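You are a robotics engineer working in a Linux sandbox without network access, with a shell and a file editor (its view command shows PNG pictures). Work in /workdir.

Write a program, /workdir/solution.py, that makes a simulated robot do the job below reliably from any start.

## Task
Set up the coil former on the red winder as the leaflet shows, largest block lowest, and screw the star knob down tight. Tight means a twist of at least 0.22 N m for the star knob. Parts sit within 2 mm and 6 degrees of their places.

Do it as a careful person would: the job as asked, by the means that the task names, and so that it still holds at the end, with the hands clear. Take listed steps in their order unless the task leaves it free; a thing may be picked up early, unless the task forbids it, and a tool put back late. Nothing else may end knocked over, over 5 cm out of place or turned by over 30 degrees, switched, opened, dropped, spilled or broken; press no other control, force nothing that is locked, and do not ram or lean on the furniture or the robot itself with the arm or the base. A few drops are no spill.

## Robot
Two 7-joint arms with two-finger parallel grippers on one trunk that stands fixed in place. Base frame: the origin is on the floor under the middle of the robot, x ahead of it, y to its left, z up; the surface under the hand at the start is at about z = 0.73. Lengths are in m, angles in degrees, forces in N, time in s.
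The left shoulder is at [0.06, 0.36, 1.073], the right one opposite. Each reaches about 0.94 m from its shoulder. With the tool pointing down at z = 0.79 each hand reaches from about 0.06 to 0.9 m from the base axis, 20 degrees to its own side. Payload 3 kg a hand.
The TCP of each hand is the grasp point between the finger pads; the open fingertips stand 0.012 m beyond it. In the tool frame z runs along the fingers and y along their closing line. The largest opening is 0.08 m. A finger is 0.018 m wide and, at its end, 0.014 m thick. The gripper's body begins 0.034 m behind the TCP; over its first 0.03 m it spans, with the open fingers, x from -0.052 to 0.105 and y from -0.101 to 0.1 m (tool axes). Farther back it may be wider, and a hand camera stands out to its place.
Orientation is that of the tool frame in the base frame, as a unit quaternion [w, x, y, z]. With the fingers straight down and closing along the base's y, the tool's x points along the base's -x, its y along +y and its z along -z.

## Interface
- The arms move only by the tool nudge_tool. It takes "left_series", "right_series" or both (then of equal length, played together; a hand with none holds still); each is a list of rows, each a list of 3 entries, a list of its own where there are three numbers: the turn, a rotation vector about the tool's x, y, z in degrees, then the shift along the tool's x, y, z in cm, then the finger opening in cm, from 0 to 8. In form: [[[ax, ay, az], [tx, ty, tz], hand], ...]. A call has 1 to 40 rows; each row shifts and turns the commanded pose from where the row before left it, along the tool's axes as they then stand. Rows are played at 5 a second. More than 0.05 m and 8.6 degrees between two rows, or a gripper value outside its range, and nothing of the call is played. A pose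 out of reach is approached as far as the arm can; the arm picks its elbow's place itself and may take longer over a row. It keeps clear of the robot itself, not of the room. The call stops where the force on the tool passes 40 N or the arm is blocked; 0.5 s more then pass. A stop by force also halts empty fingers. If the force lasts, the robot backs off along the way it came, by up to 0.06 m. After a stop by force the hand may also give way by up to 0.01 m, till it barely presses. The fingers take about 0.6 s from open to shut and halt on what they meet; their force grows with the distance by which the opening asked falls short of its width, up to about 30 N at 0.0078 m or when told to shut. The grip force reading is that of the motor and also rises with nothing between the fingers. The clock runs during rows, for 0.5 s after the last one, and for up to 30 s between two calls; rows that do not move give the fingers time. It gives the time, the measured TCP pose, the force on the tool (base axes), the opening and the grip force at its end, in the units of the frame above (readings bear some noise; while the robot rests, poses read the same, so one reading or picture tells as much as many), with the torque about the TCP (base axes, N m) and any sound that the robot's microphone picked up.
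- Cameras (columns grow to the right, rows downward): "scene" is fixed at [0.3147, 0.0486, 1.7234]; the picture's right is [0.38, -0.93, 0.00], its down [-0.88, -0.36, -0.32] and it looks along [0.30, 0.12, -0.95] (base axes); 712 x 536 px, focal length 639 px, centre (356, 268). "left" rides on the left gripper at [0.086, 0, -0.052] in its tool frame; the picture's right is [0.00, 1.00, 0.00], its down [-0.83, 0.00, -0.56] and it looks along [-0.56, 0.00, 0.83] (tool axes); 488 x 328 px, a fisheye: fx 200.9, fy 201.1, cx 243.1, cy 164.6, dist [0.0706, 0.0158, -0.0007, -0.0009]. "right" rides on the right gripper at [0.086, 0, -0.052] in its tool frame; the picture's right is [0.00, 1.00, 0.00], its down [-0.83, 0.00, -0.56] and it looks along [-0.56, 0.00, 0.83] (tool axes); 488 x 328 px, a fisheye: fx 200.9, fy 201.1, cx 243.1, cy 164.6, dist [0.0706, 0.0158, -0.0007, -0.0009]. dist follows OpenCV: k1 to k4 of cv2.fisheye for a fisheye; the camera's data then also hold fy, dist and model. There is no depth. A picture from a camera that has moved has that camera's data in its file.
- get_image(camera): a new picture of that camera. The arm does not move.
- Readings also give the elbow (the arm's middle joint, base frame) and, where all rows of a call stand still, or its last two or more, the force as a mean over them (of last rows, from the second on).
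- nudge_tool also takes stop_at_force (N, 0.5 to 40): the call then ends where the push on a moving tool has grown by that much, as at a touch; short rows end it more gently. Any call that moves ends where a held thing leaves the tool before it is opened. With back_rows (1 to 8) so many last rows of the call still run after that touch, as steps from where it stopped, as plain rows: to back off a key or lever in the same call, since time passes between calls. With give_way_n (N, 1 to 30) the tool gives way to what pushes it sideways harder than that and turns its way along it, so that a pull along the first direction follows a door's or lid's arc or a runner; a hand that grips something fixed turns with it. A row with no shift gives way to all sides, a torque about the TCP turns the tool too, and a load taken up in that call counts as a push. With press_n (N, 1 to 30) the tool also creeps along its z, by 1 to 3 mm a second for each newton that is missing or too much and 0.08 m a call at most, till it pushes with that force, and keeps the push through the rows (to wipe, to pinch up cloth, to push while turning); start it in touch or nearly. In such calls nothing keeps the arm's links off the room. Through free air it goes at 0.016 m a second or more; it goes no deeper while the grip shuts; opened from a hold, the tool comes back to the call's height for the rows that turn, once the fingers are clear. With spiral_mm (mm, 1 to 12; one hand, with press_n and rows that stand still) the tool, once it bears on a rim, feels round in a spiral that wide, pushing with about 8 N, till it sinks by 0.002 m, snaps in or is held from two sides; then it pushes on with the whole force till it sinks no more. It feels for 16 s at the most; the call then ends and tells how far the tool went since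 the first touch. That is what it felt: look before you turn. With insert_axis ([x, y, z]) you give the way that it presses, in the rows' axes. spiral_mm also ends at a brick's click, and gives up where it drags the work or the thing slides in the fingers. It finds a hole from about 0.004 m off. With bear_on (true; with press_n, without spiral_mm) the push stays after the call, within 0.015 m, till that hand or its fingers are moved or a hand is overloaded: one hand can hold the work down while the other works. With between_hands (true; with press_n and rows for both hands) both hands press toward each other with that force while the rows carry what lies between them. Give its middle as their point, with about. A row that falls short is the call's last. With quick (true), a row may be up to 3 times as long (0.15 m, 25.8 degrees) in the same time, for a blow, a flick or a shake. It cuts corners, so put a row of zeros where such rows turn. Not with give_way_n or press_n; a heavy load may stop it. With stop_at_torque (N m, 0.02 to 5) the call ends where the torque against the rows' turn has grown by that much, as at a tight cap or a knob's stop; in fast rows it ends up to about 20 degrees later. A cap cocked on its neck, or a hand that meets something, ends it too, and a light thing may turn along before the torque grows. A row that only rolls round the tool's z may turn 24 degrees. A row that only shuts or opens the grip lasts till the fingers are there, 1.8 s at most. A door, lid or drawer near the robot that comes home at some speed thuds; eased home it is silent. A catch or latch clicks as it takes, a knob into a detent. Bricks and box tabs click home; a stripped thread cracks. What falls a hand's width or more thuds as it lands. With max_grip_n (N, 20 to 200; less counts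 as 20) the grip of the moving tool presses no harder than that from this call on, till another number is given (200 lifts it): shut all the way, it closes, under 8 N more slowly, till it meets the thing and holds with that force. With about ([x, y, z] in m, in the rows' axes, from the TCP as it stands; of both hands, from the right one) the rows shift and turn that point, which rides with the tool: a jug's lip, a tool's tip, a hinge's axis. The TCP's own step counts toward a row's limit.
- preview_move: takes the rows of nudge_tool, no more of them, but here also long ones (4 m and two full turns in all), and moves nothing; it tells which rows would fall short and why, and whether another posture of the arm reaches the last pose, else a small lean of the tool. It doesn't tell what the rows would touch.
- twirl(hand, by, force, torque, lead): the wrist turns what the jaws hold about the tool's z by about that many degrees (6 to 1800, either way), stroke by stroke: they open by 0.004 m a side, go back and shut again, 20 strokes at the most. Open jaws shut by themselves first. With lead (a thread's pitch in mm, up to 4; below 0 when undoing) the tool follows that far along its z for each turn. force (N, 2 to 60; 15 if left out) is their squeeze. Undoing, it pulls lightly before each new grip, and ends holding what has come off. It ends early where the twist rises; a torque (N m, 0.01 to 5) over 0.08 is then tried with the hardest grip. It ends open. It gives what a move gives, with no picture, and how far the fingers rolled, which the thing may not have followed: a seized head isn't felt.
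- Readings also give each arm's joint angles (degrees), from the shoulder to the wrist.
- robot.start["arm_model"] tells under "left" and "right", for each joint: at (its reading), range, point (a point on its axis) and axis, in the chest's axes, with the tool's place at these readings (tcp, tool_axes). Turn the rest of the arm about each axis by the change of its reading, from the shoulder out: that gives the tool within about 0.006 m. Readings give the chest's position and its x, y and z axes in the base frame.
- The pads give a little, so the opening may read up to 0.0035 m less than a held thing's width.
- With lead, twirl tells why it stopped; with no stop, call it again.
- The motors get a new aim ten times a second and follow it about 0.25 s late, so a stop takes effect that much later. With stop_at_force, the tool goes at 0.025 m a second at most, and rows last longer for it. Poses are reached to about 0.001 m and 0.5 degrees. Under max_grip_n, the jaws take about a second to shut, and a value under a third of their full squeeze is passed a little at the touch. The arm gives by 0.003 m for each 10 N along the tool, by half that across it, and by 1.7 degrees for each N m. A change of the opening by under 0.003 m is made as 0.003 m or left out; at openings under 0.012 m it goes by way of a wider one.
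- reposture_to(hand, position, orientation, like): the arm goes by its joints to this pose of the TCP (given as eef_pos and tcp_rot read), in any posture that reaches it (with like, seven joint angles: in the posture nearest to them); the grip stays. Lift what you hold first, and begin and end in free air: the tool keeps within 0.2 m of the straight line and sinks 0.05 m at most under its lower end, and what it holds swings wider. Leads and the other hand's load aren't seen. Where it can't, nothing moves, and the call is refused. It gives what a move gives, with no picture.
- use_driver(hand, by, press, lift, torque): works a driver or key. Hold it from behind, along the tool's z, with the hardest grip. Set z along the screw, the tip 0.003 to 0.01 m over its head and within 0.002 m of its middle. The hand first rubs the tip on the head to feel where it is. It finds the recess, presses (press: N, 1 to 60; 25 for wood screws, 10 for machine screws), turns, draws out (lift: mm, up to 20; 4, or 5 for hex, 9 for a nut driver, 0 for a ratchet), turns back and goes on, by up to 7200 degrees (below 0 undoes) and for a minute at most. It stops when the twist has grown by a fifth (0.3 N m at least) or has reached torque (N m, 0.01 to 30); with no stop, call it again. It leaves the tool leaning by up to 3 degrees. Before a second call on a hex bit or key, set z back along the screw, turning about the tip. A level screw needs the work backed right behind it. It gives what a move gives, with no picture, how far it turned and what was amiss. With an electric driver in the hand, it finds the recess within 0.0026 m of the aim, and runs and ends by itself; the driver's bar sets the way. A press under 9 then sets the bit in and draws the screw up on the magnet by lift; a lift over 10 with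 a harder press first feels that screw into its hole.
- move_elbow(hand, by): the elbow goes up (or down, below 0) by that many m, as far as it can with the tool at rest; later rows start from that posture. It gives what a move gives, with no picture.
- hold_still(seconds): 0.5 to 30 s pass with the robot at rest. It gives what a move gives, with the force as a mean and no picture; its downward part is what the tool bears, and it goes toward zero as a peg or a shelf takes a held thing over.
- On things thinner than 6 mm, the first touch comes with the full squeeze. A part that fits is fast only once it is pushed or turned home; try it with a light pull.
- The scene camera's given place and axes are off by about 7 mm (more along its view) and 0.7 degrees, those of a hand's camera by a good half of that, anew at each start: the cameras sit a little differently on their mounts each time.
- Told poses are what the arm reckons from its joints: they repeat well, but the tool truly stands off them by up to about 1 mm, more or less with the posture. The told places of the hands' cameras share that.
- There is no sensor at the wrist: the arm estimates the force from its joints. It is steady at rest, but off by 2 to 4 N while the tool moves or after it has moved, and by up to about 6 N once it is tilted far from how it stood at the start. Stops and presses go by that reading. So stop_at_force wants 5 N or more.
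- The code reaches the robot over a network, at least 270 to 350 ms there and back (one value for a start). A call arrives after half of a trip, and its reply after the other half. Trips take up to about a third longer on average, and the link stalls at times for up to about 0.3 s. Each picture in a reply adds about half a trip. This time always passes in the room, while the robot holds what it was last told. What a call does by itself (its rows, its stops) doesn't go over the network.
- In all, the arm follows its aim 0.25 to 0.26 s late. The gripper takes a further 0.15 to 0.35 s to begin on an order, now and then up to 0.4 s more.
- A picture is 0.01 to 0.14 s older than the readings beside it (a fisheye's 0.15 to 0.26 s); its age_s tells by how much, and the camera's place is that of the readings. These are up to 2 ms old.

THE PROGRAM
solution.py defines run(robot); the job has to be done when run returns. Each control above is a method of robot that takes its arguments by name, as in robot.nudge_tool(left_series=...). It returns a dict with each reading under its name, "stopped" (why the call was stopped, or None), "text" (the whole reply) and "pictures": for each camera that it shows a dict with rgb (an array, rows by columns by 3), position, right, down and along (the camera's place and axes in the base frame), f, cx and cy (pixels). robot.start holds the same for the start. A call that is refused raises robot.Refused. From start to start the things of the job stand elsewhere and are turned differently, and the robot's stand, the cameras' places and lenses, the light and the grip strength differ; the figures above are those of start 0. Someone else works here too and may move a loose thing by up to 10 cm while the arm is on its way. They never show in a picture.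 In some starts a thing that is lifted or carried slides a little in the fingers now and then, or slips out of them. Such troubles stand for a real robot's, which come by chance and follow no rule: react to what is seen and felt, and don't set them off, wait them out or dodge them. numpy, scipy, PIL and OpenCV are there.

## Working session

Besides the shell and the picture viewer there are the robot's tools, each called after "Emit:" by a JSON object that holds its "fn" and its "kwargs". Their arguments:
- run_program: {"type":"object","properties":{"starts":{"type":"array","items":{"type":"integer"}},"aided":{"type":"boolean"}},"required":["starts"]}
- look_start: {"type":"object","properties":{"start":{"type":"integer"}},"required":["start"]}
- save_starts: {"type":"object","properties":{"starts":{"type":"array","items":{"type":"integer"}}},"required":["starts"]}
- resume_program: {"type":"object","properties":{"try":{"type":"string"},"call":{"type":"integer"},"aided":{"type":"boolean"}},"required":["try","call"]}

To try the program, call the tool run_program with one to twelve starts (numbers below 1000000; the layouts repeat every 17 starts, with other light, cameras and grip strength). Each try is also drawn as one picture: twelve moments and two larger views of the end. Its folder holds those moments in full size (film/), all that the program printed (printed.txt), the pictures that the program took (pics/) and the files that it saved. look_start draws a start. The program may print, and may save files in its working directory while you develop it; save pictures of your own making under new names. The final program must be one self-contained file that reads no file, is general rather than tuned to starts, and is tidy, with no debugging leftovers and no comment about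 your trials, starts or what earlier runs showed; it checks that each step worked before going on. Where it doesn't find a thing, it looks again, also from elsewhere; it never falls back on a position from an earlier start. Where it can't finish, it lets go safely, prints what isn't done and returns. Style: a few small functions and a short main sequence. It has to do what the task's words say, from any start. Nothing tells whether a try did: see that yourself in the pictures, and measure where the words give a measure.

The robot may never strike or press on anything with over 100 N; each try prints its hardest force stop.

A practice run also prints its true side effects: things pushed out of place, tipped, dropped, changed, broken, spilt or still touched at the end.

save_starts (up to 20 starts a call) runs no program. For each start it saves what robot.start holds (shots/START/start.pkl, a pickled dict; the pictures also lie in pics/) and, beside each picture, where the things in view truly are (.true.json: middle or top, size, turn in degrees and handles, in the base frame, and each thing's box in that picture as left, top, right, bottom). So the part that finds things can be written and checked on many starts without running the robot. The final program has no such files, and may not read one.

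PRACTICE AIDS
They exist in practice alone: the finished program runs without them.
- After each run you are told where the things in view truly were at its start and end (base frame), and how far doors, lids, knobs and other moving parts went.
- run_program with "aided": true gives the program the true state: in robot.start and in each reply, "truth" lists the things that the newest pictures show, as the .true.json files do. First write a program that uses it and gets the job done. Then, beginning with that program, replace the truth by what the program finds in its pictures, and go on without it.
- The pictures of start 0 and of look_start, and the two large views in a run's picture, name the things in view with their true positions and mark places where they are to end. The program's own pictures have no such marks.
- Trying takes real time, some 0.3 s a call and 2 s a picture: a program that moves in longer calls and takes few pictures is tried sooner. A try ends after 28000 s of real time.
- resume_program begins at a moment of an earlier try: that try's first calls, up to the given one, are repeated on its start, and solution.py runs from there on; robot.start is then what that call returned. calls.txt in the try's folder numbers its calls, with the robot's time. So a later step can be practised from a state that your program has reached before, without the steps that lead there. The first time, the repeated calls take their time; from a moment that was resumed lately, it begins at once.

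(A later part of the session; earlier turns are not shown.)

View /workdir/dev/ends.png

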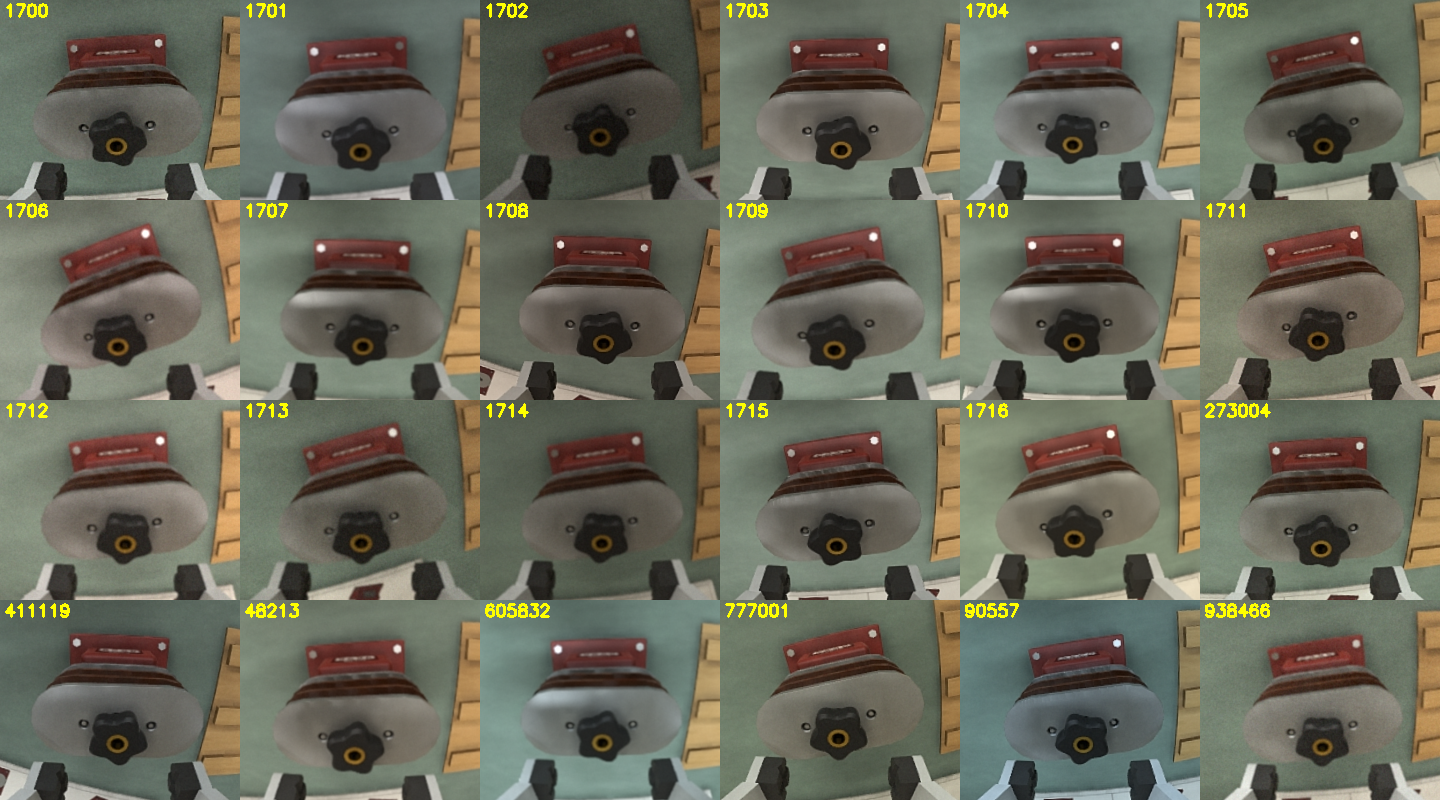

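View /workdir/runs/038_start48213/film.png

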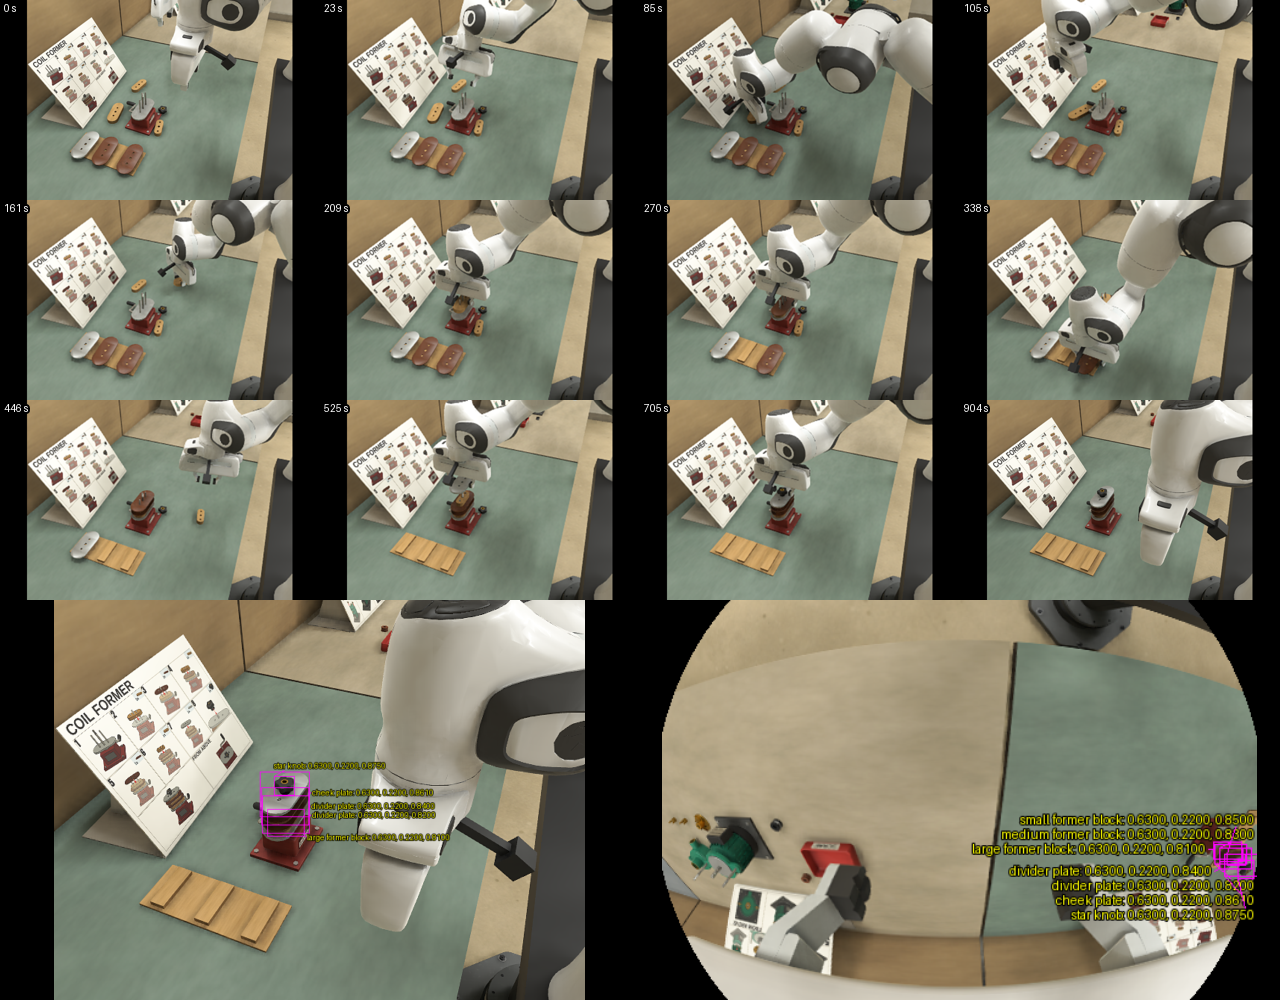

